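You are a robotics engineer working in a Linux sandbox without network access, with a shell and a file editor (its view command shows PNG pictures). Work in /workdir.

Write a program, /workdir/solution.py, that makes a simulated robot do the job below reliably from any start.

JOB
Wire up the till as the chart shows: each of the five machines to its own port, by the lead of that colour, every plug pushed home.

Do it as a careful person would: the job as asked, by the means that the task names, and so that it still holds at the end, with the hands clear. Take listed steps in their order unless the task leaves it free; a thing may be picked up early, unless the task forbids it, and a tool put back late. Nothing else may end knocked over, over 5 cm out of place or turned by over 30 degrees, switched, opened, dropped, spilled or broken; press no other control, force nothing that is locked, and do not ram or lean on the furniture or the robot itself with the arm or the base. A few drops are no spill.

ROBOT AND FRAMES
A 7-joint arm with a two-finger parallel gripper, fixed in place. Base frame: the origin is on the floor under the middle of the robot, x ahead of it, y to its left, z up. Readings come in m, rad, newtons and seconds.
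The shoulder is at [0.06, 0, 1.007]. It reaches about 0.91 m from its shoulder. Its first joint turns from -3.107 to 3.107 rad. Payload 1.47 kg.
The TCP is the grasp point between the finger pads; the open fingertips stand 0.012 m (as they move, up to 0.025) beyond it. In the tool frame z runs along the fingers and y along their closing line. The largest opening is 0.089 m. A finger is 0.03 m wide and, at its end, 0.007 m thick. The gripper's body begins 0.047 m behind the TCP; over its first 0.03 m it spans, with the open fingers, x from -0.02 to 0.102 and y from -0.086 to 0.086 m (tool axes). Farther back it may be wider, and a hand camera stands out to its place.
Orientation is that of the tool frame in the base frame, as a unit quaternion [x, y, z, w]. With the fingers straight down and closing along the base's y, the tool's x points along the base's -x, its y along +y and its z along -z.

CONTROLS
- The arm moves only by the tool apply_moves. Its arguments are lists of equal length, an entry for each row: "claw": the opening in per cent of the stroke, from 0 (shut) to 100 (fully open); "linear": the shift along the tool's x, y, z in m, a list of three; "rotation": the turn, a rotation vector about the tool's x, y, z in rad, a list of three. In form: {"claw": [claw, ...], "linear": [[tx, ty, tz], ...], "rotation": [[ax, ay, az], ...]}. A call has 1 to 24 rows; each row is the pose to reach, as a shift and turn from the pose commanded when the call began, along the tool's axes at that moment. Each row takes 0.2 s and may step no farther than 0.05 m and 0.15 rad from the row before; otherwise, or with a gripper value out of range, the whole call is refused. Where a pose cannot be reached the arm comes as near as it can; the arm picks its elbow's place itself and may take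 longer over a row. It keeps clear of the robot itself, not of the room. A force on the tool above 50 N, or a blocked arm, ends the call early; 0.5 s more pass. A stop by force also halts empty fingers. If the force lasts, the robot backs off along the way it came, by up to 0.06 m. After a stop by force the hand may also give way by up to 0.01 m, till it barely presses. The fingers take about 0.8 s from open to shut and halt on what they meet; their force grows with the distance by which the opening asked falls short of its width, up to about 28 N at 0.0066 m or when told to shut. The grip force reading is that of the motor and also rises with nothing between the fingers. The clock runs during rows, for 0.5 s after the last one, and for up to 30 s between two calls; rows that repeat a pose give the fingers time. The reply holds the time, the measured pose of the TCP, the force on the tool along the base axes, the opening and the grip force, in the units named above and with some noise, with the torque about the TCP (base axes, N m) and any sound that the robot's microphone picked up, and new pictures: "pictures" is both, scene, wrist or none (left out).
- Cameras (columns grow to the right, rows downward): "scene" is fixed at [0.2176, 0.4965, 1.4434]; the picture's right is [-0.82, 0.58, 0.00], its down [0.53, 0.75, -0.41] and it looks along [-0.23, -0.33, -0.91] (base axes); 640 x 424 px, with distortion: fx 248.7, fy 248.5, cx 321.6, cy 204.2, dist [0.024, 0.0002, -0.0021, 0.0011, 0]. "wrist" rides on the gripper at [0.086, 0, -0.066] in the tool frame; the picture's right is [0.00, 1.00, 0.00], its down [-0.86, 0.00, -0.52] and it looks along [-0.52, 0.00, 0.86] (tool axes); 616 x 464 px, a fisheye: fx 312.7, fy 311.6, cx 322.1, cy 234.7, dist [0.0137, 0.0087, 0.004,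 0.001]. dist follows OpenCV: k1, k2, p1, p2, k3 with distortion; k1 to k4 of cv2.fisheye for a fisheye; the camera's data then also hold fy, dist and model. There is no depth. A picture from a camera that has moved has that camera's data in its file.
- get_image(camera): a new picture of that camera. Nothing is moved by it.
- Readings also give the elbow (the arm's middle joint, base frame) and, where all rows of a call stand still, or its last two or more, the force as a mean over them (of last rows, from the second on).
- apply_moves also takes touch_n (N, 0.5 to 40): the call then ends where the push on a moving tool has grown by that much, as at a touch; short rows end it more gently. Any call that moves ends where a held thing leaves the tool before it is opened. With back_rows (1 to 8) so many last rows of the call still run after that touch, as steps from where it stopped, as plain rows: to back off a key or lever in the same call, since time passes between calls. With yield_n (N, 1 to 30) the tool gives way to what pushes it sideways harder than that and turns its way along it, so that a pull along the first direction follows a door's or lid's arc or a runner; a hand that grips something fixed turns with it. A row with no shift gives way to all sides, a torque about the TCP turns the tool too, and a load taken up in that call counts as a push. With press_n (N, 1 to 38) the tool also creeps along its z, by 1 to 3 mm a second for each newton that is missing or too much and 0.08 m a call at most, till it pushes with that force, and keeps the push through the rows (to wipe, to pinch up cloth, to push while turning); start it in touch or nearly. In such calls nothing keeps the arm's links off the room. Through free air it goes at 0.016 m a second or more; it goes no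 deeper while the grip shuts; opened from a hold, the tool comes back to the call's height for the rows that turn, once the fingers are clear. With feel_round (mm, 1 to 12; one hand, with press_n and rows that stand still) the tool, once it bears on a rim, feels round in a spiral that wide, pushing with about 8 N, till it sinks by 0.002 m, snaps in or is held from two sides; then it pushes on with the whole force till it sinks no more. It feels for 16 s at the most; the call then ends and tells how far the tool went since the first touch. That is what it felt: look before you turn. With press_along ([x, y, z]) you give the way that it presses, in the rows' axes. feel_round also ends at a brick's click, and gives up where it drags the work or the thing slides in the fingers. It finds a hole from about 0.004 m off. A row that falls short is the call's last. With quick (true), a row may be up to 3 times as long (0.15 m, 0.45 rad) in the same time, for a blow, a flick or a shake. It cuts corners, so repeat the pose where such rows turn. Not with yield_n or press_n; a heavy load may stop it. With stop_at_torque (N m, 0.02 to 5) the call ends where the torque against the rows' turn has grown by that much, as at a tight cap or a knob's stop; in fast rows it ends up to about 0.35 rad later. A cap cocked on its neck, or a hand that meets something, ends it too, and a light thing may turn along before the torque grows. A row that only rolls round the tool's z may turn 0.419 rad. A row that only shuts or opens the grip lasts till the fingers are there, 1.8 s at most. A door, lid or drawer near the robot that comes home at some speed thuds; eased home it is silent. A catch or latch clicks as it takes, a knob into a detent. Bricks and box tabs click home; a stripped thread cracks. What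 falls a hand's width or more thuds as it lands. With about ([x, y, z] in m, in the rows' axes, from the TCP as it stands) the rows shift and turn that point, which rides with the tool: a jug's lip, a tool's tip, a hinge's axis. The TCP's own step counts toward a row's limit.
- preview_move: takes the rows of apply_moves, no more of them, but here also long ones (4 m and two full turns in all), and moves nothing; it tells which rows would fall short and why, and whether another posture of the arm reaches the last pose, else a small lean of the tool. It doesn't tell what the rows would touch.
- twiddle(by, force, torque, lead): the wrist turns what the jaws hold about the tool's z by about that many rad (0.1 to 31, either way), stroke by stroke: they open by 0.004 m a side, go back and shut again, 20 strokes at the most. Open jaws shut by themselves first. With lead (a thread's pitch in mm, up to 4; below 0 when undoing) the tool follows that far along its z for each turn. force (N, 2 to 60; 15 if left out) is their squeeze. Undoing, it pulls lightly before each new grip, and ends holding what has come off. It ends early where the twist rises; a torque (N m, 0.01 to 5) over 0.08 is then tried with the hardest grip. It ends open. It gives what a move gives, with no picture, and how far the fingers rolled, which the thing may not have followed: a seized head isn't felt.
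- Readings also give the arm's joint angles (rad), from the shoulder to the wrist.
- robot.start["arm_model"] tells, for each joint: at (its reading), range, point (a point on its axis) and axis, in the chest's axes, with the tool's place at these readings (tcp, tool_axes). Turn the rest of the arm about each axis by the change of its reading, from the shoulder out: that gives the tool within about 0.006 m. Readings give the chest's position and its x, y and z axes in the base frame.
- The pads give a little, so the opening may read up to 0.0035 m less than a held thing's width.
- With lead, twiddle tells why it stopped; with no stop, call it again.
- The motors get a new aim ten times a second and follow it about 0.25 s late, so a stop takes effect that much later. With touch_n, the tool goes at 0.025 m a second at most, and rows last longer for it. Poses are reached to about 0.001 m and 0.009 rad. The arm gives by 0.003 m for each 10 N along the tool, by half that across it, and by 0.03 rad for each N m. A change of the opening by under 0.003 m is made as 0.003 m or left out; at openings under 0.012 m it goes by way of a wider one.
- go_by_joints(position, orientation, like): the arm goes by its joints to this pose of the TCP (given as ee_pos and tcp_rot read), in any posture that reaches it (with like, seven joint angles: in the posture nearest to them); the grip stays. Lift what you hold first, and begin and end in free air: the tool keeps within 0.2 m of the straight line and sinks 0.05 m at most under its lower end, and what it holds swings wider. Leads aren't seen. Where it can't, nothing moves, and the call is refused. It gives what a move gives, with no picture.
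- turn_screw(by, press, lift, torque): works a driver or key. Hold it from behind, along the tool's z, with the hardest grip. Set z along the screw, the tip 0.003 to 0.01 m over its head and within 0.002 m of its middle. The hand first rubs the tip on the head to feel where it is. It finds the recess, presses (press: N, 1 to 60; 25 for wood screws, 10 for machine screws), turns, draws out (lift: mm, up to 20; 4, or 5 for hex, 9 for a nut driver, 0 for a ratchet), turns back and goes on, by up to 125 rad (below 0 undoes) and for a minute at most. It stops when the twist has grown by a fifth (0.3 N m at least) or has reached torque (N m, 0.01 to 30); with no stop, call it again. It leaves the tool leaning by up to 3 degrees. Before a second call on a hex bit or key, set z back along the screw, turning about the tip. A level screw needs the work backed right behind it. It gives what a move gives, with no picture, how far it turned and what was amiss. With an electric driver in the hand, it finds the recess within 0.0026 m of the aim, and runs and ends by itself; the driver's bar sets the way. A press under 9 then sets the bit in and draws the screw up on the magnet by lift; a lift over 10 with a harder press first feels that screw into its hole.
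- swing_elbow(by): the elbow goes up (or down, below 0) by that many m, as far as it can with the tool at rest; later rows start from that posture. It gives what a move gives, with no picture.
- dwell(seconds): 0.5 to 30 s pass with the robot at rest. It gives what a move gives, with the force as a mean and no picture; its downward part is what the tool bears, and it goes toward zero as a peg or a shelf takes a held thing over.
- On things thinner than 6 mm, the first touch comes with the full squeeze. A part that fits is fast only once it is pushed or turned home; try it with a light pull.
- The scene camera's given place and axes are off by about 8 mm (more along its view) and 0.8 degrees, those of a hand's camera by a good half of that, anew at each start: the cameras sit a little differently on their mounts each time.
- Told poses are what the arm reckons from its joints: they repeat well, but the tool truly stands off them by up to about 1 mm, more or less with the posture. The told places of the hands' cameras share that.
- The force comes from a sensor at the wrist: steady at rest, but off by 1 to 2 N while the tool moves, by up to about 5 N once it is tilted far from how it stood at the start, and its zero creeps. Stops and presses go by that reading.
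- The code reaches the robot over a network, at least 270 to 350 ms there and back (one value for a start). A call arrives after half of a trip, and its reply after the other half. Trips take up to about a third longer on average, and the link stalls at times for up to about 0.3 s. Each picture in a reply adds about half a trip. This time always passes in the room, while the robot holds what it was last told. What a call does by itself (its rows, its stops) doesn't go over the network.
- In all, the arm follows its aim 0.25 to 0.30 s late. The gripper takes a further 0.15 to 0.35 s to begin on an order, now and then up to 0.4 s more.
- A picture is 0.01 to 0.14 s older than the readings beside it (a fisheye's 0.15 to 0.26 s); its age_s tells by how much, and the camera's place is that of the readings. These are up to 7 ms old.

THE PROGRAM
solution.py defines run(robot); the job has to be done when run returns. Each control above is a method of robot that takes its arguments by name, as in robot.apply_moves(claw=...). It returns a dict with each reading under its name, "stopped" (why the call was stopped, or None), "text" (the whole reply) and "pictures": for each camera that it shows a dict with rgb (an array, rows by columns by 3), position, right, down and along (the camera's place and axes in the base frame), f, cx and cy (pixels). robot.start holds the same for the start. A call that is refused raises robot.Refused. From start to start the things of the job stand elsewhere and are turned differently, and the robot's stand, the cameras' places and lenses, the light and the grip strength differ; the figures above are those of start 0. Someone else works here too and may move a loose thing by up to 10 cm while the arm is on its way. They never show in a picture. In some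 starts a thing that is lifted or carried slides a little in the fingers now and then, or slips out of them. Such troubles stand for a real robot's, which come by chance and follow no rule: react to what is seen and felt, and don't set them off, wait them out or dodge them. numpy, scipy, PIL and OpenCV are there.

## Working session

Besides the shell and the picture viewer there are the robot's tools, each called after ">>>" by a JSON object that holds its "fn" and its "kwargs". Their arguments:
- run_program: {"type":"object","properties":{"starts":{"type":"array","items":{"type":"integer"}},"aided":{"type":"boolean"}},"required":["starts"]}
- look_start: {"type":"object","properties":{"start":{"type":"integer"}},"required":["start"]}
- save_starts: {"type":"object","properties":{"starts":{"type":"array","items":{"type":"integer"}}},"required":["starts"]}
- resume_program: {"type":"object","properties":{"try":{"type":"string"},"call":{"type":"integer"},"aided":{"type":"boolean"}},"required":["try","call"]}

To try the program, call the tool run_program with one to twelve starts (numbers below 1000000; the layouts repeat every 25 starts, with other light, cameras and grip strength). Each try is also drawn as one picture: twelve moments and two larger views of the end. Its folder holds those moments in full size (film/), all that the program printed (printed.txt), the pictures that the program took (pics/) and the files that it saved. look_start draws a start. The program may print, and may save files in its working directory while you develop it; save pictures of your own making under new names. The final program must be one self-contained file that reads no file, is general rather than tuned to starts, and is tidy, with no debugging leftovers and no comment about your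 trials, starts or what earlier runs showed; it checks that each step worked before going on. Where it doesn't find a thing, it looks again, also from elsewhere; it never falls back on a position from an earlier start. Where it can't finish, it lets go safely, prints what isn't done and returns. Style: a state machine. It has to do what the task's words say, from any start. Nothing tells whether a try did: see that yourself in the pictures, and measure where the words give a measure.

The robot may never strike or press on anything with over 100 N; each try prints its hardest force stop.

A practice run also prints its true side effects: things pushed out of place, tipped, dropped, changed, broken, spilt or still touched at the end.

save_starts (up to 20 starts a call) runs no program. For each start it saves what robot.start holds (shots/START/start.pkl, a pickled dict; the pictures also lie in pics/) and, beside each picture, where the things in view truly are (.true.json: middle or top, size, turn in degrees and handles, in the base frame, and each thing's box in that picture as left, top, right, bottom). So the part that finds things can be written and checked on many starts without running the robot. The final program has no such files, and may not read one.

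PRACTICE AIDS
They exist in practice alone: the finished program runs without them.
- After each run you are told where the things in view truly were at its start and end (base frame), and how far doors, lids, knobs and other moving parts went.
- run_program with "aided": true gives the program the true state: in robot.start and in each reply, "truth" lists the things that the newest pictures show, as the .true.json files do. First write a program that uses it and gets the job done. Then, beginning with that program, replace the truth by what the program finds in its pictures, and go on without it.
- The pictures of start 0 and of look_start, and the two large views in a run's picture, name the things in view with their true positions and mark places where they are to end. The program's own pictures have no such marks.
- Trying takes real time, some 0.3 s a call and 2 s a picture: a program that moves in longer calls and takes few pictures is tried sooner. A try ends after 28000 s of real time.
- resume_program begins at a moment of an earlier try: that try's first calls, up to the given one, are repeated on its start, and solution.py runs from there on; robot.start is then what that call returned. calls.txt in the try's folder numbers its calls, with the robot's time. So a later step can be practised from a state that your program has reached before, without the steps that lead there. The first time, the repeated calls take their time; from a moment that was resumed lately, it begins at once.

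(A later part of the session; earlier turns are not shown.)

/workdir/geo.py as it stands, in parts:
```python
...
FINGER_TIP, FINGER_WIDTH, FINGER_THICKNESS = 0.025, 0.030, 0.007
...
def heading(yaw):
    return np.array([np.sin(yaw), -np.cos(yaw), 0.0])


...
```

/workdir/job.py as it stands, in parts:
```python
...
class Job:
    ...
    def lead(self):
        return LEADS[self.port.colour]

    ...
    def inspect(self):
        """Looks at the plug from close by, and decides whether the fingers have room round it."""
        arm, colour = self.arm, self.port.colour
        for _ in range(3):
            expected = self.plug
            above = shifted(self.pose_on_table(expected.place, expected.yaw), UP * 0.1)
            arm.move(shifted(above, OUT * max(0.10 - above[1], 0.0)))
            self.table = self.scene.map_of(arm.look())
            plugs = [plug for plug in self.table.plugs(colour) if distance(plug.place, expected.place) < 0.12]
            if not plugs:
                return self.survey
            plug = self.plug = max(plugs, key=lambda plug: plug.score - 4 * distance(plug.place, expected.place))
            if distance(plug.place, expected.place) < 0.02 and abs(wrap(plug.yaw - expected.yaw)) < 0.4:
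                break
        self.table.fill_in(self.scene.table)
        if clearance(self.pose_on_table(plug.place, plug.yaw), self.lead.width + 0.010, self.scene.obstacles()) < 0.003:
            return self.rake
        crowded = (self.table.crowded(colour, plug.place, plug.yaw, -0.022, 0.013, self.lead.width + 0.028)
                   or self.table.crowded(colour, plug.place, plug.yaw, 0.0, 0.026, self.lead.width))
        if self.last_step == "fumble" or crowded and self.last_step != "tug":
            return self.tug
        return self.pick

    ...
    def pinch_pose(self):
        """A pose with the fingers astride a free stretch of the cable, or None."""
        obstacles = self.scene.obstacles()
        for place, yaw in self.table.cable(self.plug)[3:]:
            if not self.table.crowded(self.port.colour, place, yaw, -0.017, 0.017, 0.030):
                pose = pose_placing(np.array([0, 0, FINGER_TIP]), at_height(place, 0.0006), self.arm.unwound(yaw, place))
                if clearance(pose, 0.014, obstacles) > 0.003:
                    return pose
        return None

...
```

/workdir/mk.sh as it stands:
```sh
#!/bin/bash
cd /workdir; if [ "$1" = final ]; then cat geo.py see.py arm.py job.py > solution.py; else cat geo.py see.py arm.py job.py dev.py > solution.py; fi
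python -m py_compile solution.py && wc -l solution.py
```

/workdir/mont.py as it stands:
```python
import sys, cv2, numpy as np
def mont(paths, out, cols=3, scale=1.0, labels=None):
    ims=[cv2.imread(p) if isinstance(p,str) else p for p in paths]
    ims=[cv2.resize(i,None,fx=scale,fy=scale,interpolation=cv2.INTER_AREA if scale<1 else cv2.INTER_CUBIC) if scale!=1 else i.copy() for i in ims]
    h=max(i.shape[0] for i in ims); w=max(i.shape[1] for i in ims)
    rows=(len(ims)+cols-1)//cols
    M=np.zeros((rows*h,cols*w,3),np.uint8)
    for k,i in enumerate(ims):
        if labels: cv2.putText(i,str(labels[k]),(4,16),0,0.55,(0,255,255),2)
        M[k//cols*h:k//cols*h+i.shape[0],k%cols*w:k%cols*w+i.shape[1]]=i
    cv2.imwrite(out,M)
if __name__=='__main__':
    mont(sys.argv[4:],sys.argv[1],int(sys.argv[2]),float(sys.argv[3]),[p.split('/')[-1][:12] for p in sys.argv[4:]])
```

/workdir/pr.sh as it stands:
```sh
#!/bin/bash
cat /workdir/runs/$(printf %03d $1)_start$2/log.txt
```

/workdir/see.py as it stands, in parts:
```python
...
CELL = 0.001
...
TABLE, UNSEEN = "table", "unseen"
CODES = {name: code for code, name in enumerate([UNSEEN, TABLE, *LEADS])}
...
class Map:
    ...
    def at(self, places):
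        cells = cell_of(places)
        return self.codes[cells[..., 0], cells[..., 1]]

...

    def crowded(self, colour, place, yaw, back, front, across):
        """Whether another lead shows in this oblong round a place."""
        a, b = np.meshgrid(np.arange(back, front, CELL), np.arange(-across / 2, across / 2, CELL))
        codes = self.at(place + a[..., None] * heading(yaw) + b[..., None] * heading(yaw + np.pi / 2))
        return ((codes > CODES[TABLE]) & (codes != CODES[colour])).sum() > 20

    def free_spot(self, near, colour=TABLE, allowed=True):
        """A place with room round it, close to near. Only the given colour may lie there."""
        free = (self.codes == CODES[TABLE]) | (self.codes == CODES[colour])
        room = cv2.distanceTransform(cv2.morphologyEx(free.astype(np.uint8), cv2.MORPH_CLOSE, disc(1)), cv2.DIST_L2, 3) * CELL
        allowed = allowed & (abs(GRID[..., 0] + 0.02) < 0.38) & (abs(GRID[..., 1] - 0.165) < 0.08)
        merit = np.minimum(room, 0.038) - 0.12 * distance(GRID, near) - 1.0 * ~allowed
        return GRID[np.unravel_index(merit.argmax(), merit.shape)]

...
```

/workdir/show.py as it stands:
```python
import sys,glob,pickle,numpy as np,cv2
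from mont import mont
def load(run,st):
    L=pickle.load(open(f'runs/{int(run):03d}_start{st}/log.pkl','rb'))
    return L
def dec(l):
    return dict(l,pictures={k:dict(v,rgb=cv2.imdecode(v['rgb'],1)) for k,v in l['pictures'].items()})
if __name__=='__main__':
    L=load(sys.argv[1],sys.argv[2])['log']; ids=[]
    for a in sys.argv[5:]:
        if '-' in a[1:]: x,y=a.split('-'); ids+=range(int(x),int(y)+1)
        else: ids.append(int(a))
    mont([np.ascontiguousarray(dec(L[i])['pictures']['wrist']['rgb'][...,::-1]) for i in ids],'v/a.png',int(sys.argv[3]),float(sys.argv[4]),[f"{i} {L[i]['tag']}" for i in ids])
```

View /workdir/v/a.png

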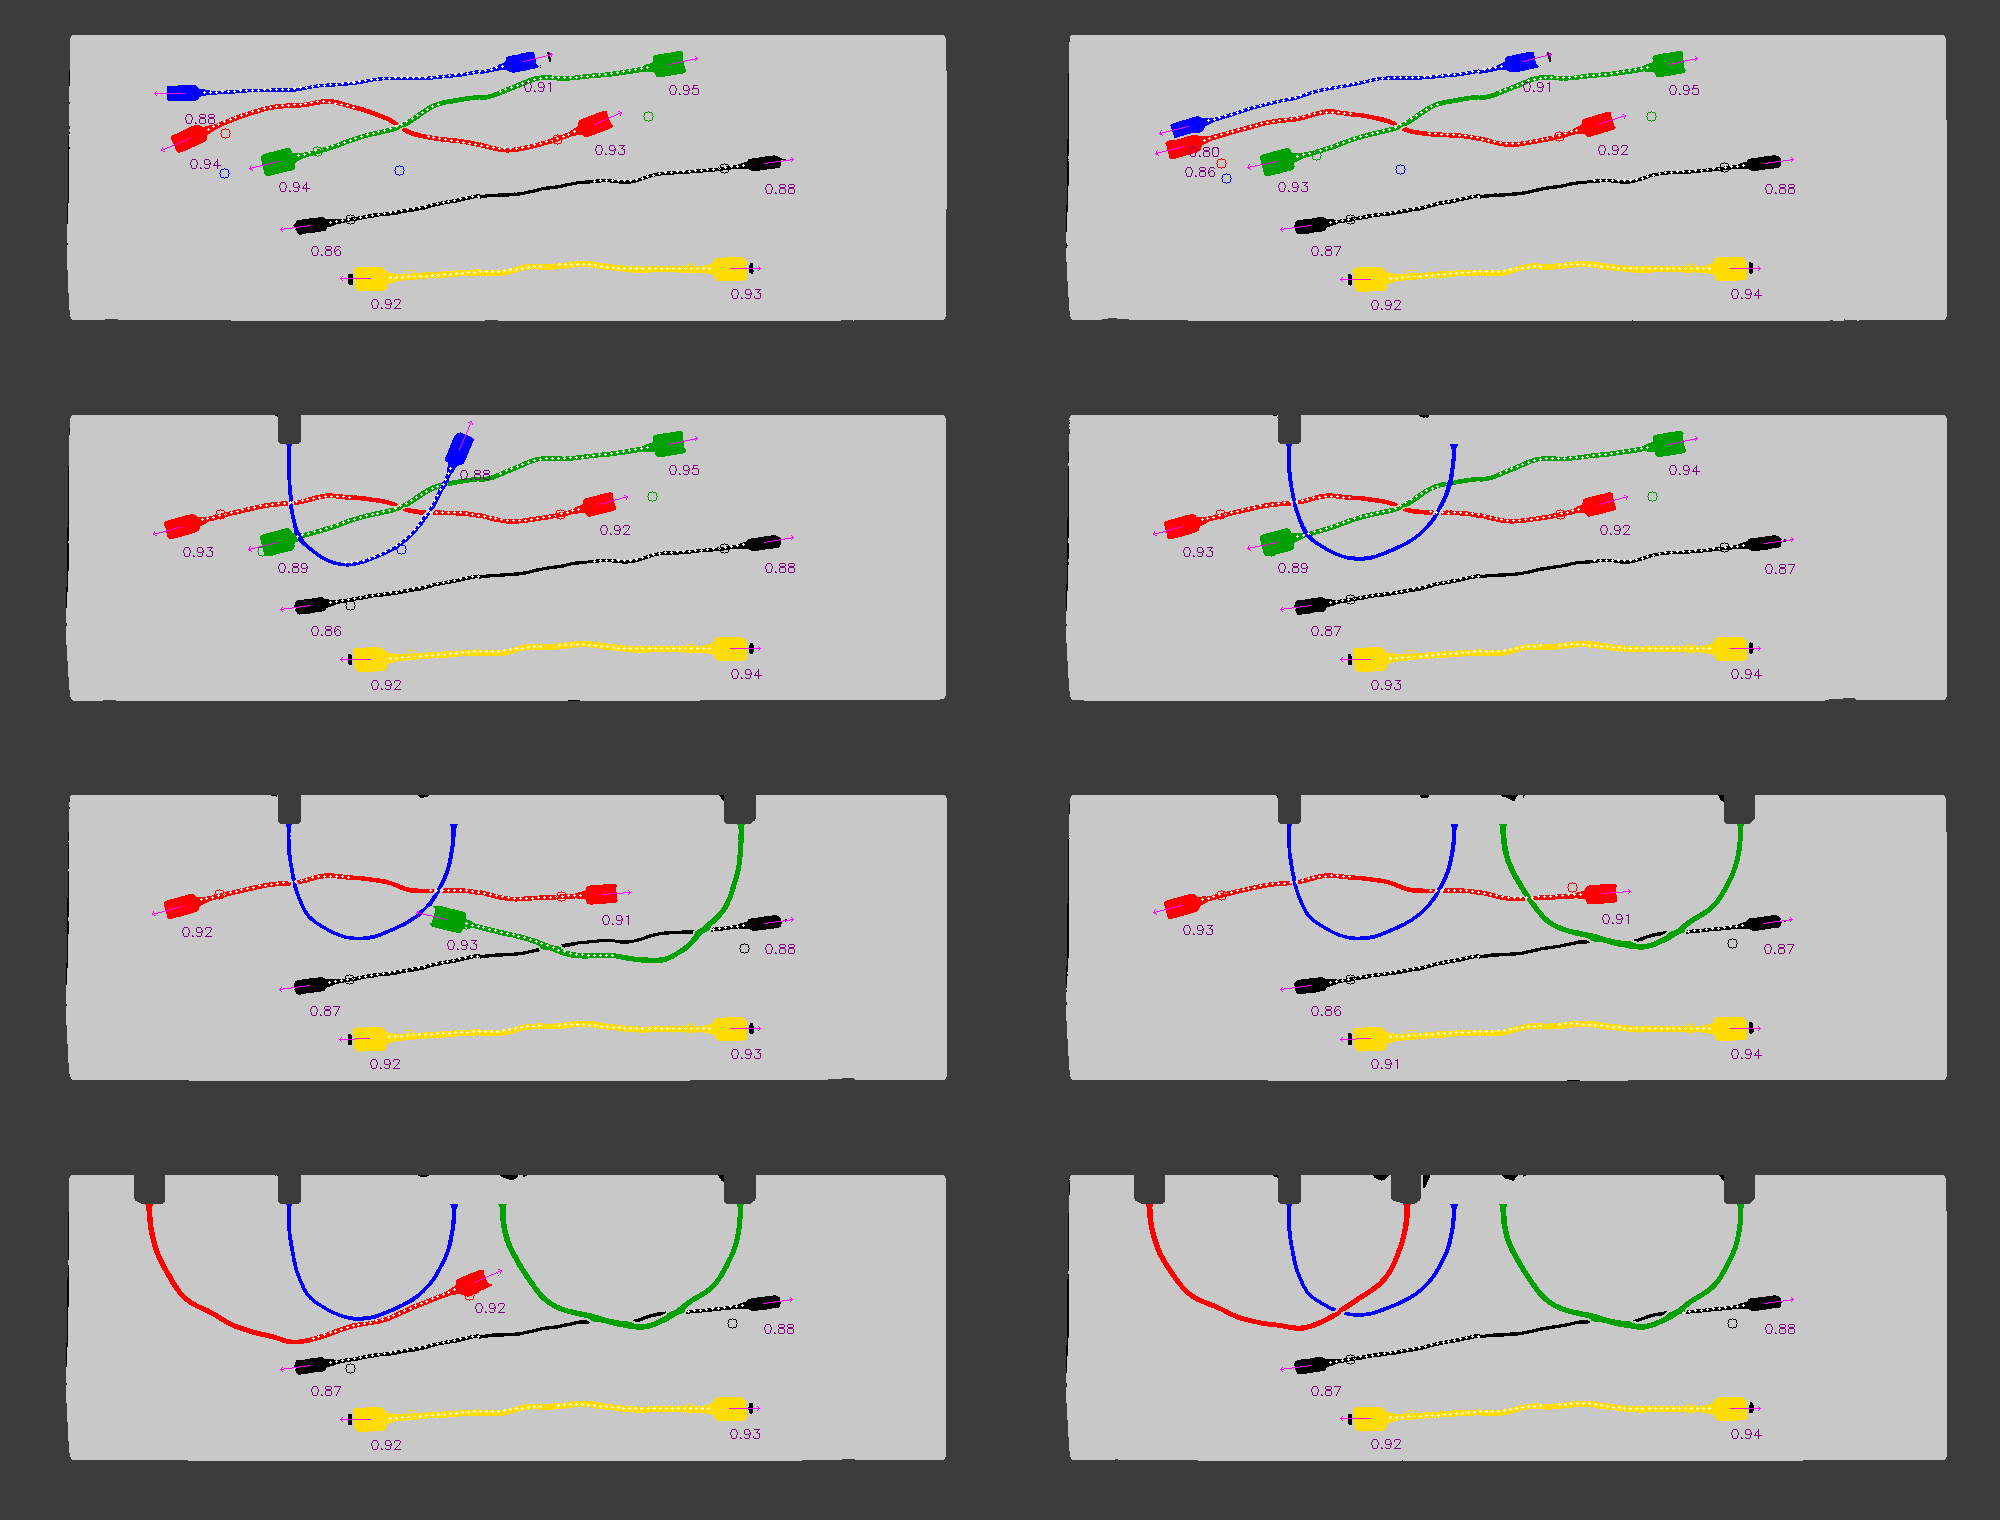

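```bash
cd /workdir && python - <<'EOF'
s=open('see.py').read()
old=s[s.index("    def crowded("):s.index("    def free_spot(")]
new='''    def crowded(self, colour, place, yaw, length, width):
        """Whether another lead shows where the fingers would stand, on either side of a thing of this length and width."""
        beside = width / 2 + np.arange(0, 14) * CELL
        a, b = np.meshgrid(np.arange(-length / 2, length / 2, CELL), np.r_[-beside, beside])
        codes = self.at(place + a[..., None] * heading(yaw) + b[..., None] * heading(yaw + np.pi / 2))
        return ((codes > CODES[TABLE]) & (codes != CODES[colour])).sum() > 20

'''
s=s.replace(old,new); open('see.py','w').write(s)
s=open('job.py').read()
old=s[s.index("        crowded = (self.table"):s.index('        if self.last_step == "fumble"')]
s=s.replace(old,"        crowded = self.table.crowded(colour, plug.place, plug.yaw, 0.044, self.lead.width)\n")
s=s.replace("place, yaw, -0.017, 0.017, 0.030)","place, yaw, FINGER_WIDTH + 0.004, 0.002)")
open('job.py','w').write(s)
EOF
./mk.sh; nproc
```

```text
979 solution.py
2
```

>>> {"fn": "run_program", "kwargs": {"starts": [22,24,14,8], "aided": true}}

```text
start 22: the program ran to its end; ended at 20 s after 12 calls; force stops 0; side effects: none; picture: runs/011_start22/film.png
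truly, at the start (base frame, m): red lead middle [0.271, 0.462, 0.744]; red plug middle [0.394, 0.295, 0.746], turned -145.0 degrees; red plug middle [0.108, 0.592, 0.746], turned 59.0 degrees; blue lead middle [0.394, 0.525, 0.743]; blue plug middle [0.511, 0.398, 0.746], turned -137.0 degrees; blue plug middle [0.275, 0.65, 0.746], turned 43.0 degrees; yellow lead middle [0.323, 0.341, 0.743]; yellow plug middle [0.203, 0.475, 0.746], turned 42.0 degrees; yellow plug middle [0.439, 0.204, 0.746], turned -139.0 degrees; green lead middle [0.392, 0.453, 0.743]; green plug middle [0.225, 0.568, 0.746], turned 55.0 degrees; green plug middle [0.555, 0.334, 0.746], turned -125.0 degrees; black lead middle [0.326, 0.386, 0.742]; black plug middle [0.155, 0.537, 0.746], turned 47.0 degrees; black plug middle [0.495, 0.232, 0.746], turned -134.0 degrees
truly, at the end (base frame, m): red lead middle [0.271, 0.462, 0.744]; red plug middle [0.394, 0.295, 0.746], turned -145.0 degrees; red plug middle [0.108, 0.592, 0.746], turned 59.0 degrees; blue lead middle [0.394, 0.525, 0.743]; blue plug middle [0.511, 0.398, 0.746], turned -137.0 degrees; blue plug middle [0.275, 0.65, 0.746], turned 43.0 degrees; yellow lead middle [0.323, 0.341, 0.743]; yellow plug middle [0.203, 0.475, 0.746], turned 42.0 degrees; yellow plug middle [0.439, 0.204, 0.746], turned -139.0 degrees; green lead middle [0.392, 0.453, 0.743]; green plug middle [0.225, 0.568, 0.746], turned 55.0 degrees; green plug middle [0.555, 0.334, 0.746], turned -125.0 degrees; black lead middle [0.326, 0.386, 0.742]; black plug middle [0.155, 0.537, 0.746], turned 47.0 degrees; black plug middle [0.495, 0.232, 0.746], turned -134.0 degrees
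Not done: the red lead is not home in the scanner.
Not done: the blue lead is not home in the printer.
Not done: the red lead is not home in the till.
Not done: the blue lead is not home in the till.
Not done: the yellow lead is not home in the till.
Not done: the green lead is not home in the till.
Not done: the black lead is not home in the till.
Not done: the yellow lead is not home in the card reader.
Not done: the green lead is not home in the display.
Not done: the black lead is not home in the battery.
finish t=19

start 24: the program ran to its end; ended at 1766 s after 613 calls; force stops 1, the hardest at 50 N; side effects: none; picture: runs/011_start24/film.png
truly, at the start (base frame, m): red lead middle [0.365, 0.472, 0.743]; red plug middle [0.507, 0.315, 0.746], turned -136.0 degrees; red plug middle [0.218, 0.625, 0.746], turned 44.0 degrees; blue lead middle [0.319, 0.479, 0.743]; blue plug middle [0.47, 0.396, 0.747], turned -113.0 degrees; blue plug middle [0.176, 0.576, 0.746], turned 54.0 degrees; yellow lead middle [0.263, 0.256, 0.743]; yellow plug middle [0.133, 0.381, 0.746], turned 45.0 degrees; yellow plug middle [0.39, 0.128, 0.746], turned -135.0 degrees; green lead middle [0.499, 0.269, 0.743]; green plug middle [0.335, 0.388, 0.746], turned 54.0 degrees; green plug middle [0.663, 0.15, 0.746], turned -126.0 degrees; black lead middle [0.378, 0.374, 0.742]; black plug middle [0.192, 0.508, 0.746], turned 53.0 degrees; black plug middle [0.561, 0.238, 0.746], turned -128.0 degrees
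truly, at the end (base frame, m): red lead middle [0.22, 0.513, 0.759]; red plug middle [0.363, 0.506, 0.778], turned -45.0 degrees; red plug middle [0.201, 0.668, 0.779], turned -45.0 degrees; blue lead middle [0.281, 0.471, 0.765]; blue plug middle [0.395, 0.477, 0.778], turned -45.0 degrees; blue plug middle [0.291, 0.581, 0.778], turned -45.0 degrees; yellow lead middle [0.426, 0.318, 0.764]; yellow plug middle [0.424, 0.445, 0.778], turned -45.0 degrees; yellow plug middle [0.54, 0.328, 0.778], turned -45.0 degrees; green lead middle [0.465, 0.273, 0.759]; green plug middle [0.454, 0.415, 0.778], turned -45.0 degrees; green plug middle [0.603, 0.266, 0.777], turned -45.0 degrees; black lead middle [0.498, 0.25, 0.762]; black plug middle [0.485, 0.385, 0.778], turned 164.0 degrees; black plug middle [0.67, 0.199, 0.778], turned -46.0 degrees; rack leg middle [0.714, -0.042, 0.776], turned -45.0 degrees
All five machines are wired to the till.
| scan/red rake | prin/blu tug pick tug pick tug pick tug pick tug pick | till/blu rake | scan/red tug | disp/gre rake | till/blu tug pick | batt/bla tug | disp/gre pick | till/gre tug pick | scan/red pick lay_down pick pick | till/red pick search | batt/bla pick search | till/bla tug pick | card/yel pick | till/yel pick regrip lay_down | till/bla pick lay_down pick tug | card/yel tug pick | till/bla pick regrip lay_down | till/yel pick | till/bla pick lay_down pick lay_down pick | scan/red pick | prin/blu pick finish t=1765

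start 14: the program ran to its end; ended at 1004 s after 332 calls; force stops 0; side effects: none; picture: runs/011_start14/film.png
truly, at the start (base frame, m): red lead middle [0.372, 0.429, 0.743]; red plug middle [0.556, 0.325, 0.747], turned -114.0 degrees; red plug middle [0.19, 0.539, 0.746], turned 58.0 degrees; blue lead middle [0.385, 0.518, 0.743]; blue plug middle [0.514, 0.403, 0.746], turned -131.0 degrees; blue plug middle [0.254, 0.631, 0.746], turned 49.0 degrees; yellow lead middle [0.298, 0.341, 0.743]; yellow plug middle [0.176, 0.473, 0.746], turned 42.0 degrees; yellow plug middle [0.417, 0.206, 0.746], turned -138.0 degrees; green lead middle [0.421, 0.333, 0.743]; green plug middle [0.301, 0.496, 0.746], turned 31.0 degrees; green plug middle [0.543, 0.171, 0.746], turned -142.0 degrees; black lead middle [0.527, 0.291, 0.742]; black plug middle [0.407, 0.485, 0.746], turned 39.0 degrees; black plug middle [0.645, 0.095, 0.746], turned -149.0 degrees
truly, at the end (base frame, m): red lead middle [0.284, 0.518, 0.758]; red plug middle [0.434, 0.506, 0.777], turned -45.0 degrees; red plug middle [0.272, 0.668, 0.778], turned -45.0 degrees; blue lead middle [0.344, 0.483, 0.767]; blue plug middle [0.466, 0.477, 0.778], turned -45.0 degrees; blue plug middle [0.362, 0.581, 0.778], turned -45.0 degrees; yellow lead middle [0.49, 0.324, 0.764]; yellow plug middle [0.495, 0.445, 0.778], turned -45.0 degrees; yellow plug middle [0.611, 0.328, 0.778], turned -45.0 degrees; green lead middle [0.531, 0.272, 0.762]; green plug middle [0.525, 0.414, 0.779], turned -44.0 degrees; green plug middle [0.673, 0.266, 0.779], turned -46.0 degrees; black lead middle [0.576, 0.219, 0.758]; black plug middle [0.556, 0.384, 0.778], turned -43.0 degrees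; black plug middle [0.741, 0.199, 0.778], turned -45.0 degrees; rack leg middle [0.785, -0.042, 0.776], turned -45.0 degrees
All five machines are wired to the till.
| prin/blu rake pick | till/blu rake tug pick tug pick | scan/red pick | till/red tug pick lay_down pick | batt/bla pick | till/bla pick | disp/gre tug pick | till/gre pick | card/yel pick | till/yel pick | till/blu rake tug pick finish t=1003

start 8: the program ran to its end; ended at 788 s after 264 calls; force stops 0; side effects: none; picture: runs/011_start8/film.png
truly, at the start (base frame, m): red lead middle [0.167, 0.465, 0.743]; red plug middle [0.326, 0.325, 0.746], turned -131.0 degrees; red plug middle [0.006, 0.602, 0.746], turned 49.0 degrees; blue lead middle [0.302, 0.505, 0.743]; blue plug middle [0.445, 0.409, 0.746], turned -131.0 degrees; blue plug middle [0.162, 0.603, 0.746], turned 44.0 degrees; yellow lead middle [0.296, 0.258, 0.743]; yellow plug middle [0.17, 0.387, 0.746], turned 44.0 degrees; yellow plug middle [0.419, 0.127, 0.746], turned -136.0 degrees; green lead middle [0.317, 0.374, 0.743]; green plug middle [0.191, 0.533, 0.746], turned 38.0 degrees; green plug middle [0.439, 0.213, 0.746], turned -142.0 degrees; black lead middle [0.39, 0.393, 0.743]; black plug middle [0.267, 0.586, 0.746], turned 33.0 degrees; black plug middle [0.519, 0.205, 0.746], turned -147.0 degrees; rack leg middle [0.633, -0.053, 0.776], turned -45.0 degrees
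truly, at the end (base frame, m): red lead middle [0.178, 0.553, 0.757]; red plug middle [0.328, 0.541, 0.778], turned -45.0 degrees; red plug middle [0.165, 0.703, 0.777], turned -45.0 degrees; blue lead middle [0.255, 0.497, 0.762]; blue plug middle [0.359, 0.512, 0.778], turned -45.0 degrees; blue plug middle [0.255, 0.616, 0.778], turned -45.0 degrees; yellow lead middle [0.384, 0.359, 0.763]; yellow plug middle [0.389, 0.48, 0.778], turned -45.0 degrees; yellow plug middle [0.505, 0.363, 0.777], turned -45.0 degrees; green lead middle [0.426, 0.308, 0.761]; green plug middle [0.419, 0.45, 0.779], turned -45.0 degrees; green plug middle [0.567, 0.301, 0.779], turned -45.0 degrees; black lead middle [0.471, 0.255, 0.757]; black plug middle [0.449, 0.42, 0.779], turned -45.0 degrees; black plug middle [0.635, 0.234, 0.778], turned -45.0 degrees
All five machines are wired to the till.
| prin/blu pick | till/blu pick | batt/bla pick | till/bla tug pick | disp/gre tug pick | till/gre tug pick | scan/red pick | till/red pick | card/yel pick | till/yel pick finish t=787
```

```bash
cd /workdir; ./pr.sh 11 22; python show.py 11 22 3 0.8 0-5; ./pr.sh 11 8 | cut -c1-220 | head -130
```

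```text
===== find_row  
#1 jump/find_row t3 [-0.5, 190.3, 300.1] [0.0, 0.3, 0.0] F [-0.1, -0.5, 0.8] w88.9 q3 0.0 q4 2.2 q7 0.3   
#2 pic0 find_row
#3 jump/find_row t5 [-0.3, 190.5, 299.7] [-0.0, 0.3, 0.0] F [-0.5, -0.3, 0.6] w88.9 q3 0.0 q4 2.5 q7 0.2   
#4 pic1 find_row
#5 jump/find_row t7 [-0.3, 190.2, 300.0] [0.0, 0.3, -0.0] F [0.3, -0.5, 0.0] w88.9 q3 -0.0 q4 2.5 q7 -0.0   
#6 pic2 find_row
#7 jump/find_row t10 [-0.2, 189.7, 300.1] [0.0, 0.3, 0.0] F [0.3, -0.6, 0.5] w88.9 q3 0.0 q4 2.5 q7 -0.2   
#8 pic3 find_row
#9 jump/find_row t12 [-1.6, 190.3, 299.7] [0.0, 0.3, 0.01] F [-0.4, 0.2, -0.2] w88.9 q3 -0.1 q4 2.3 q7 -0.2   
#10 pic4 find_row
#11 jump/find_row t19 [-0.5, 190.0, 300.2] [-0.0, 0.3, 0.0] F [-0.3, -0.1, 0.0] w88.9 q3 0.0 q4 2.4 q7 0.2   
#12 pic5 find_row
===== finish  
===== find_row  
#1 jump/find_row t4 [0.1, 190.0, 300.3] [0.0, 0.3, 0.0] F [0.1, 0.1, 0.1] w88.8 q3 0.0 q4 2.4 q7 0.3   
#2 pic0 find_row
#3 jump/find_row t6 [-0.3, 191.1, 299.8] [-0.0, 0.3, 0.0] F [0.3, 0.3, 0.1] w88.8 q3 0.0 q4 2.5 q7 0.1   
#4 pic1 find_row
===== fit_row  
#5 fit_row t12 [201.4, 110.2, 149.7] [2.4, -0.3, 0.0] F [0.0, 0.0, 0.2] w88.8 q3 0.1 q4 1.9 q7 -1.5   
#6 pic2 fit_row
#7 fit_row t16 [-201.2, 109.4, 149.0] [2.0, -0.29, -0.01] F [0.1, 0.6, 0.5] w88.8 q3 -0.2 q4 2.3 q7 -1.8   
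#8 pic3 fit_row
#9 fit_row t21 [181.2, 160.5, 138.9] [-0.0, 0.5, -0.3] F [0.1, 0.3, 0.3] w88.8 q3 0.3 q4 2.2 q7 1.3   
#10 pic4 fit_row
#11 fit_row t26 [49.0, 110.2, 139.4] [-2.01, -0.3, 0.0] F [0.2, -0.8, -0.3] w88.8 q3 0.1 q4 2.3 q7 2.0   
#12 pic5 fit_row
#13 fit_row t29 [-100.8, 108.7, 180.5] [-1.99, 0.3, 0.3] F [0.0, 0.7, 0.1] w88.8 q3 0.0 q4 2.2 q7 2.5   
#14 pic6 fit_row
#15 fit_row t34 [1.8, 189.7, 299.6] [-0.0, 0.3, -0.0] F [0.2, 0.1, -0.2] w88.8 q3 -0.2 q4 2.4 q7 0.5   
===== find_row  
#16 jump/find_row t36 [-0.1, 189.8, 299.9] [-0.0, 0.3, -0.0] F [0.1, 0.1, -0.1] w88.8 q3 0.0 q4 2.4 q7 0.3   
#17 pic7 find_row
#18 jump/find_row t38 [-0.5, 190.5, 300.2] [-0.0, 0.3, -0.0] F [0.2, 0.1, 0.2] w88.8 q3 0.0 q4 2.5 q7 0.1   
#19 pic8 find_row
===== fit_row  
#20 fit_row t44 [201.7, 129.7, 150.0] [2.4, -0.3, 0.0] F [0.1, 0.1, 0.3] w88.8 q3 0.1 q4 1.9 q7 -1.4   
#21 pic9 fit_row
#22 fit_row t48 [-201.5, 129.2, 148.8] [2.01, -0.3, -0.0] F [0.4, 0.3, 0.0] w88.8 q3 -0.2 q4 2.4 q7 -1.8   
#23 pic10 fit_row
#24 fit_row t53 [181.5, 178.6, 140.1] [-0.0, 0.5, -0.3] F [0.1, 1.2, 0.1] w88.8 q3 0.5 q4 2.2 q7 1.4   
#25 pic11 fit_row
#26 fit_row t58 [48.3, 129.9, 140.5] [-2.0, -0.3, -0.0] F [0.1, -0.7, 0.2] w88.8 q3 0.2 q4 2.4 q7 2.0   
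#27 pic12 fit_row
#28 fit_row t61 [-99.0, 130.5, 180.6] [-2.0, 0.3, 0.3] F [0.1, 0.4, 0.0] w88.8 q3 0.2 q4 2.3 q7 2.6   
#29 pic13 fit_row
#30 fit_row t67 [0.2, 189.9, 299.9] [-0.0, 0.3, 0.0] F [-0.1, 0.0, -0.4] w88.8 q3 -0.1 q4 2.4 q7 0.4   
===== find_row  
#31 jump/find_row t69 [-0.1, 189.9, 299.8] [-0.0, 0.3, 0.0] F [0.4, 0.1, 0.1] w88.8 q3 0.0 q4 2.4 q7 0.3   
#32 pic14 find_row
#33 jump/find_row t70 [-0.6, 190.1, 299.9] [-0.0, 0.3, 0.0] F [0.1, -0.5, 0.2] w88.8 q3 0.0 q4 2.5 q7 0.1   
#34 pic15 find_row
===== fit_row  
#35 fit_row t76 [199.9, 150.6, 148.5] [2.4, -0.3, 0.0] F [0.3, 0.1, 0.3] w88.8 q3 0.2 q4 2.0 q7 -1.4   
#36 pic16 fit_row
#37 fit_row t80 [-200.1, 150.2, 151.0] [2.0, -0.3, -0.01] F [0.5, 0.2, -0.1] w88.8 q3 -0.2 q4 2.4 q7 -1.8   
#38 pic17 fit_row
#39 fit_row t86 [180.2, 201.2, 140.0] [0.01, 0.5, -0.3] F [-0.3, 0.5, -0.1] w88.8 q3 0.6 q4 2.3 q7 1.4   
#40 pic18 fit_row
#41 fit_row t91 [48.9, 150.4, 139.6] [-2.0, -0.3, -0.0] F [0.2, -0.8, -0.2] w88.8 q3 0.4 q4 2.4 q7 1.9   
#42 pic19 fit_row
#43 fit_row t94 [-99.2, 149.7, 180.0] [-2.0, 0.3, 0.3] F [0.3, 0.1, -0.1] w88.8 q3 0.4 q4 2.4 q7 2.5   
#44 pic20 fit_row
#45 look_over_table/fit_row t102 [-189.9, 142.8, 229.8] [0.0, 0.18, 0.0] F [0.3, -0.4, 0.3] w88.8 q3 -0.2 q4 2.3 q7 -0.2   
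#46 pic21 look_over_table/fit_row
#47 jump/look_over_table/fit_row t105 [188.7, 142.2, 229.8] [0.0, 0.18, 0.0] F [0.4, -0.4, 0.1] w88.8 q3 0.0 q4 1.9 q7 0.7   
#48 pic22 look_over_table/fit_row
===== feel_table  
#49 feel_table t110 [49.0, 93.5, 44.9] [-0.0, 0.0, -0.0] F [0.4, -0.2, 0.0] w0.0 q3 -0.1 q4 2.0 q7 0.3   
#50 feel_table t114 [49.7, 93.1, 24.1] [-0.0, 0.0, -0.0] F [0.2, -0.4, 0.7] w0.0 q3 -0.1 q4 2.0 q7 0.3 touch_n=2 STOP stopped in row 13: touch 
#51 feel_table t116 [48.9, 92.9, 124.8] [0.0, -0.0, 0.0] F [0.1, -0.3, -0.2] w0.0 q3 -0.1 q4 2.0 q7 0.3   
#52 look_over_table/survey t119 [190.5, 142.8, 229.8] [-0.0, 0.18, 0.0] F [0.4, -0.6, 0.1] w88.8 q3 0.1 q4 1.9 q7 0.7   
#53 pic23 look_over_table/survey
   TRUE red(-66,170,6,-86) red(356,200,6,93) blu(-91,26,6,-86) blu(247,89,6,88) yel(89,236,6,88) yel(-271,244,6,-91) gre(177,118,6,82) gre(-225,169,6,-97) bla(160,27,6,77) bla(-287,118,6,-102)
#54 jump/look_over_table/survey t122 [-189.4, 142.4, 229.9] [0.0, 0.18, 0.0] F [0.2, -0.2, -0.2] w88.8 q3 -0.0 q4 2.3 q7 -0.2   
#55 pic24 look_over_table/survey
   TRUE red(-66,170,6,-86) red(356,200,6,93) blu(-91,26,6,-86) blu(247,89,6,88) yel(89,236,6,88) yel(-271,244,6,-91) gre(177,118,6,82) gre(-225,169,6,-97) bla(160,27,6,77) bla(-287,118,6,-102)
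   SEEN red(-64,170,-86|0.92) red(357,200,95|0.93) blu(244,89,90|0.88) blu(-86,27,-84|0.87) yel(-271,244,-91|0.94) yel(87,236,91|0.91) gre(177,118,83|0.94) gre(-225,169,-96|0.93) bla(161,26,76|0.86) bla(-287,118,-101|0.8
===== inspect ('printer', 'blue') blu(244,89,90|0.88)
#56 inspect t128 [230.5, 98.9, 129.8] [1.57, 0.38, -0.0] F [0.4, -1.0, -0.3] w88.8 q3 0.4 q4 1.9 q7 -1.3   
#57 pic25 inspect
   TRUE red(-66,170,6,-86) red(356,200,6,93) blu(-91,26,6,-86) blu(247,89,6,88) yel(89,236,6,88) yel(-271,244,6,-91) gre(177,118,6,82) gre(-225,169,6,-97) bla(160,27,6,77) bla(-287,118,6,-102)
===== pick ('printer', 'blue') blu(245,89,88|0.92)
#58 pick t131 [230.5, 88.7, 54.5] [1.54, 0.38, -0.0] F [0.4, -1.1, -0.1] w25.7 q3 0.4 q4 1.9 q7 -1.3   
#59 pick t133 [231.5, 90.1, 29.9] [1.54, 0.38, 0.0] F [0.6, -0.8, 0.1] w25.7 q3 0.4 q4 1.9 q7 -1.3 touch_n=3  
#60 set_fingers/pick t136 [231.6, 89.6, 30.6] [1.54, 0.38, 0.0] F [0.5, -0.8, 0.0] w16.1 q3 0.4 q4 1.9 q7 -1.3   
===== carry ('printer', 'blue') blu(245,89,88|0.92)
#61 carry t149 [260.9, 141.5, 87.7] [0.6, 0.38, -0.0] F [0.9, 0.2, 0.3] w16.1 q3 -0.2 q4 2.2 q7 0.1 touch_n=6  
#62 carry t155 [189.6, 48.9, 87.8] [0.0, 0.38, 0.0] F [0.3, -0.0, 0.5] w16.1 q3 -0.5 q4 1.9 q7 0.5 touch_n=6  
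#63 carry t158 [190.1, 49.5, 61.8] [0.0, 0.38, -0.0] F [0.1, -0.4, 0.1] w16.1 q3 -0.5 q4 2.0 q7 0.5 touch_n=5  
===== find_socket ('printer', 'blue') blu(245,89,88|0.92)
#64 find_socket t160 [190.0, 40.0, 61.9] [0.0, 0.38, -0.0] F [0.1, 0.4, 0.0] w16.1 q3 -0.5 q4 1.9 q7 0.5 touch_n=3 STOP stopped in row 5: touch rel [-0.0, 11.8, -0.0]
#65 press/find_socket t172 [190.3, 29.9, 64.0] [-0.02, 0.33, -0.0] F [0.3, 7.4, 1.2] w16.1 q3 -0.4 q4 1.8 q7 0.5 press_n=10 feel_round=4 STOP stopped in row 3: it sank and bears again, or is held from two sides rel [0.3,
       the tool went since the first touch: [0.005, 0.0058, 0.0018]
#66 press/push/find_socket t175 [190.7, 24.4, 62.6] [-0.01, 0.31, -0.01] F [-3.8, 18.7, 6.0] w16.1 q3 -0.4 q4 1.8 q7 0.5 press_n=24  rel [0.7, -3.8, 0.7]
       heard: snap
#67 push/find_socket t176 [190.5, 24.4, 62.5] [-0.01, 0.31, -0.01] F [-3.5, 19.9, 5.3] w16.1 q3 -0.4 q4 1.8 q7 0.5   rel [0.5, -3.8, 0.6]
===== let_go ('printer', 'blue') blu(245,89,88|0.92)
#68 set_fingers/let_go t179 [190.5, 24.4, 62.0] [-0.01, 0.31, -0.01] F [0.2, 0.1, 0.1] w24.0 q3 -0.4 q4 1.8 q7 0.5   
#69 let_go t181 [189.2, 47.0, 123.9] [-0.02, 0.33, -0.0] F [0.6, -0.3, 0.2] w24.0 q3 -0.5 q4 1.9 q7 0.6   
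#70 look_over_table/survey t183 [189.6, 142.4, 230.0] [0.0, 0.18, -0.0] F [0.3, -0.3, 0.1] w88.8 q3 -0.5 q4 1.9 q7 0.6   
#71 pic26 look_over_table/survey
   TRUE red(-66,170,6,-86) red(356,200,6,93) blu(22,52,6,-46) yel(89,236,6,88) yel(-271,244,6,-91) gre(177,118,6,82) gre(-225,169,6,-97) bla(164,31,6,59) bla(-279,117,6,-95)
#72 jump/look_over_table/survey t186 [-190.5, 142.5, 230.1] [0.0, 0.18, 0.0] F [0.5, -0.2, 0.1] w88.8 q3 -0.0 q4 2.3 q7 -0.2   
#73 pic27 look_over_table/survey
   TRUE red(-66,170,6,-86) red(356,200,6,93) blu(22,52,6,-46) yel(89,236,6,88) yel(-271,244,6,-91) gre(177,118,6,82) gre(-225,169,6,-97) bla(164,31,6,59) bla(-279,117,6,-95)
   SEEN red(-64,170,-86|0.92) red(358,201,95|0.92) blu(24,54,-44|0.86) yel(-272,244,-89|0.94) yel(88,237,90|0.90) gre(-225,169,-96|0.93) gre(177,119,84|0.87) bla(-279,117,-95|0.84) bla(165,31,60|0.78) GAPS prin/blu:0.1 r
===== inspect ('till', 'blue') blu(24,54,-44|0.86)
#74 inspect t190 [29.2, 100.1, 126.9] [-0.79, 0.12, -0.01] F [0.2, -0.1, 0.5] w88.8 q3 0.3 q4 2.1 q7 1.3   
#75 pic28 inspect
   TRUE red(-66,170,6,-86) red(356,200,6,93) blu(22,52,6,-46) yel(89,236,6,88) yel(-271,244,6,-91) gre(177,118,6,82) gre(-225,169,6,-97) bla(164,31,6,59) bla(-279,117,6,-95)
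===== pick ('till', 'blue') blu(24,54,-43|0.87)
#76 pick t193 [30.5, 60.2, 52.1] [-0.75, 0.12, 0.0] F [0.6, 0.1, 0.2] w25.9 q3 0.2 q4 2.0 q7 1.3   
#77 pick t195 [28.9, 58.9, 28.1] [-0.76, 0.12, 0.0] F [0.8, -0.3, 0.1] w25.9 q3 0.2 q4 2.0 q7 1.3 touch_n=3  
#78 set_fingers/pick t198 [29.0, 58.8, 28.2] [-0.76, 0.12, -0.01] F [0.6, -0.1, 0.2] w16.1 q3 0.2 q4 2.0 q7 1.3   
===== carry ('till', 'blue') blu(24,54,-43|0.87)
#79 carry t205 [42.6, 44.6, 86.6] [-0.0, 0.12, -0.0] F [0.3, 0.1, -0.2] w16.1 q3 0.4 q4 2.0 q7 0.5 touch_n=6  
#80 carry t208 [43.4, 44.1, 60.0] [0.01, 0.12, 0.0] F [0.9, -0.4, -0.2] w16.1 q3 0.4 q4 2.0 q7 0.5 touch_n=5  
===== find_socket ('till', 'blue') blu(24,54,-43|0.87)
#81 find_socket t210 [42.8, 34.9, 60.2] [0.01, 0.12, 0.0] F [0.8, -0.1, -0.2] w16.1 q3 0.4 q4 1.9 q7 0.5 touch_n=3 STOP stopped in row 5: touch rel [-0.2, 12.0, 0.1]
#82 press/find_socket t227 [44.2, 27.5, 60.7] [-0.01, 0.09, -0.03] F [0.8, 7.7, 0.5] w16.1 q3 0.3 q4 1.8 q7 0.5 press_n=10 feel_round=4  rel [1.2, 4.6, 0.6]
       the tool went since the first touch: [0.0024, 0.0041, 0.0003]
#83 press/push/find_socket t230 [44.4, 21.8, 60.8] [-0.01, 0.07, -0.04] F [-7.7, 20.6, 1.7] w16.1 q3 0.3 q4 1.8 q7 0.5 press_n=24  rel [1.4, -1.1, 0.7]
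       heard: snap
#84 push/find_socket t231 [44.2, 21.8, 60.7] [-0.01, 0.08, -0.04] F [-6.8, 19.2, 0.7] w16.1 q3 0.3 q4 1.8 q7 0.5   rel [1.2, -1.1, 0.6]
===== let_go ('till', 'blue') blu(24,54,-43|0.87)
#85 set_fingers/let_go t234 [44.1, 21.9, 60.6] [-0.01, 0.08, -0.04] F [0.4, 0.2, -0.0] w24.0 q3 0.3 q4 1.8 q7 0.5   
#86 let_go t236 [47.7, 45.2, 126.1] [0.0, 0.1, -0.02] F [0.5, 0.1, -0.4] w24.0 q3 0.4 q4 1.9 q7 0.5   
#87 look_over_table/survey t238 [190.9, 142.8, 229.1] [-0.0, 0.19, -0.0] F [0.7, -0.3, -0.5] w88.3 q3 0.6 q4 1.9 q7 0.8   
#88 pic29 look_over_table/survey
   TRUE red(-66,170,6,-86) red(356,200,6,93) yel(89,236,6,88) yel(-271,244,6,-91) gre(177,118,6,82) gre(-225,169,6,-97) bla(157,53,13,74 t63) bla(-271,117,6,-83)
#89 jump/look_over_table/survey t241 [-189.7, 142.4, 229.9] [0.0, 0.18, 0.0] F [0.5, -0.5, -0.1] w88.3 q3 0.0 q4 2.3 q7 -0.2   
#90 pic30 look_over_table/survey
   TRUE red(-66,170,6,-86) red(356,200,6,93) yel(89,236,6,88) yel(-271,244,6,-91) gre(177,118,6,82) gre(-225,169,6,-97) bla(157,53,13,74 t63) bla(-271,117,6,-83)
   SEEN red(357,200,95|0.93) red(-64,170,-86|0.90) yel(-271,244,-91|0.93) yel(88,236,88|0.90) gre(-225,169,-96|0.94) gre(178,119,84|0.78) bla(157,53,78|0.90) bla(-271,117,-84|0.84) GAPS prin/blu:-0.2 till/blu:-0.5 row [0
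===== inspect ('battery', 'black') bla(-271,117,-84|0.84)
#91 inspect t247 [-259.4, 118.0, 129.8] [-1.48, 0.3, -0.0] F [0.6, 0.4, 0.0] w88.3 q3 0.1 q4 2.2 q7 1.6   
#92 pic31 inspect
   TRUE red(-66,170,6,-86) red(356,200,6,93) yel(89,236,6,88) yel(-271,244,6,-91) gre(177,118,6,82) gre(-225,169,6,-97) bla(157,53,13,74 t63) bla(-271,117,6,-83)
===== pick ('battery', 'black') bla(-271,117,-83|0.89)
#93 pick t250 [-260.0, 118.9, 54.6] [-1.46, 0.3, 0.0] F [0.1, -0.0, -0.2] w21.6 q3 0.0 q4 2.2 q7 1.7   
#94 pick t252 [-260.0, 118.4, 29.0] [-1.45, 0.29, 0.0] F [0.0, 0.3, 0.2] w21.6 q3 0.0 q4 2.2 q7 1.7 touch_n=3  
#95 set_fingers/pick t255 [-259.9, 118.4, 29.1] [-1.45, 0.29, 0.0] F [0.4, 0.2, 0.2] w12.0 q3 0.0 q4 2.2 q7 1.7   
```

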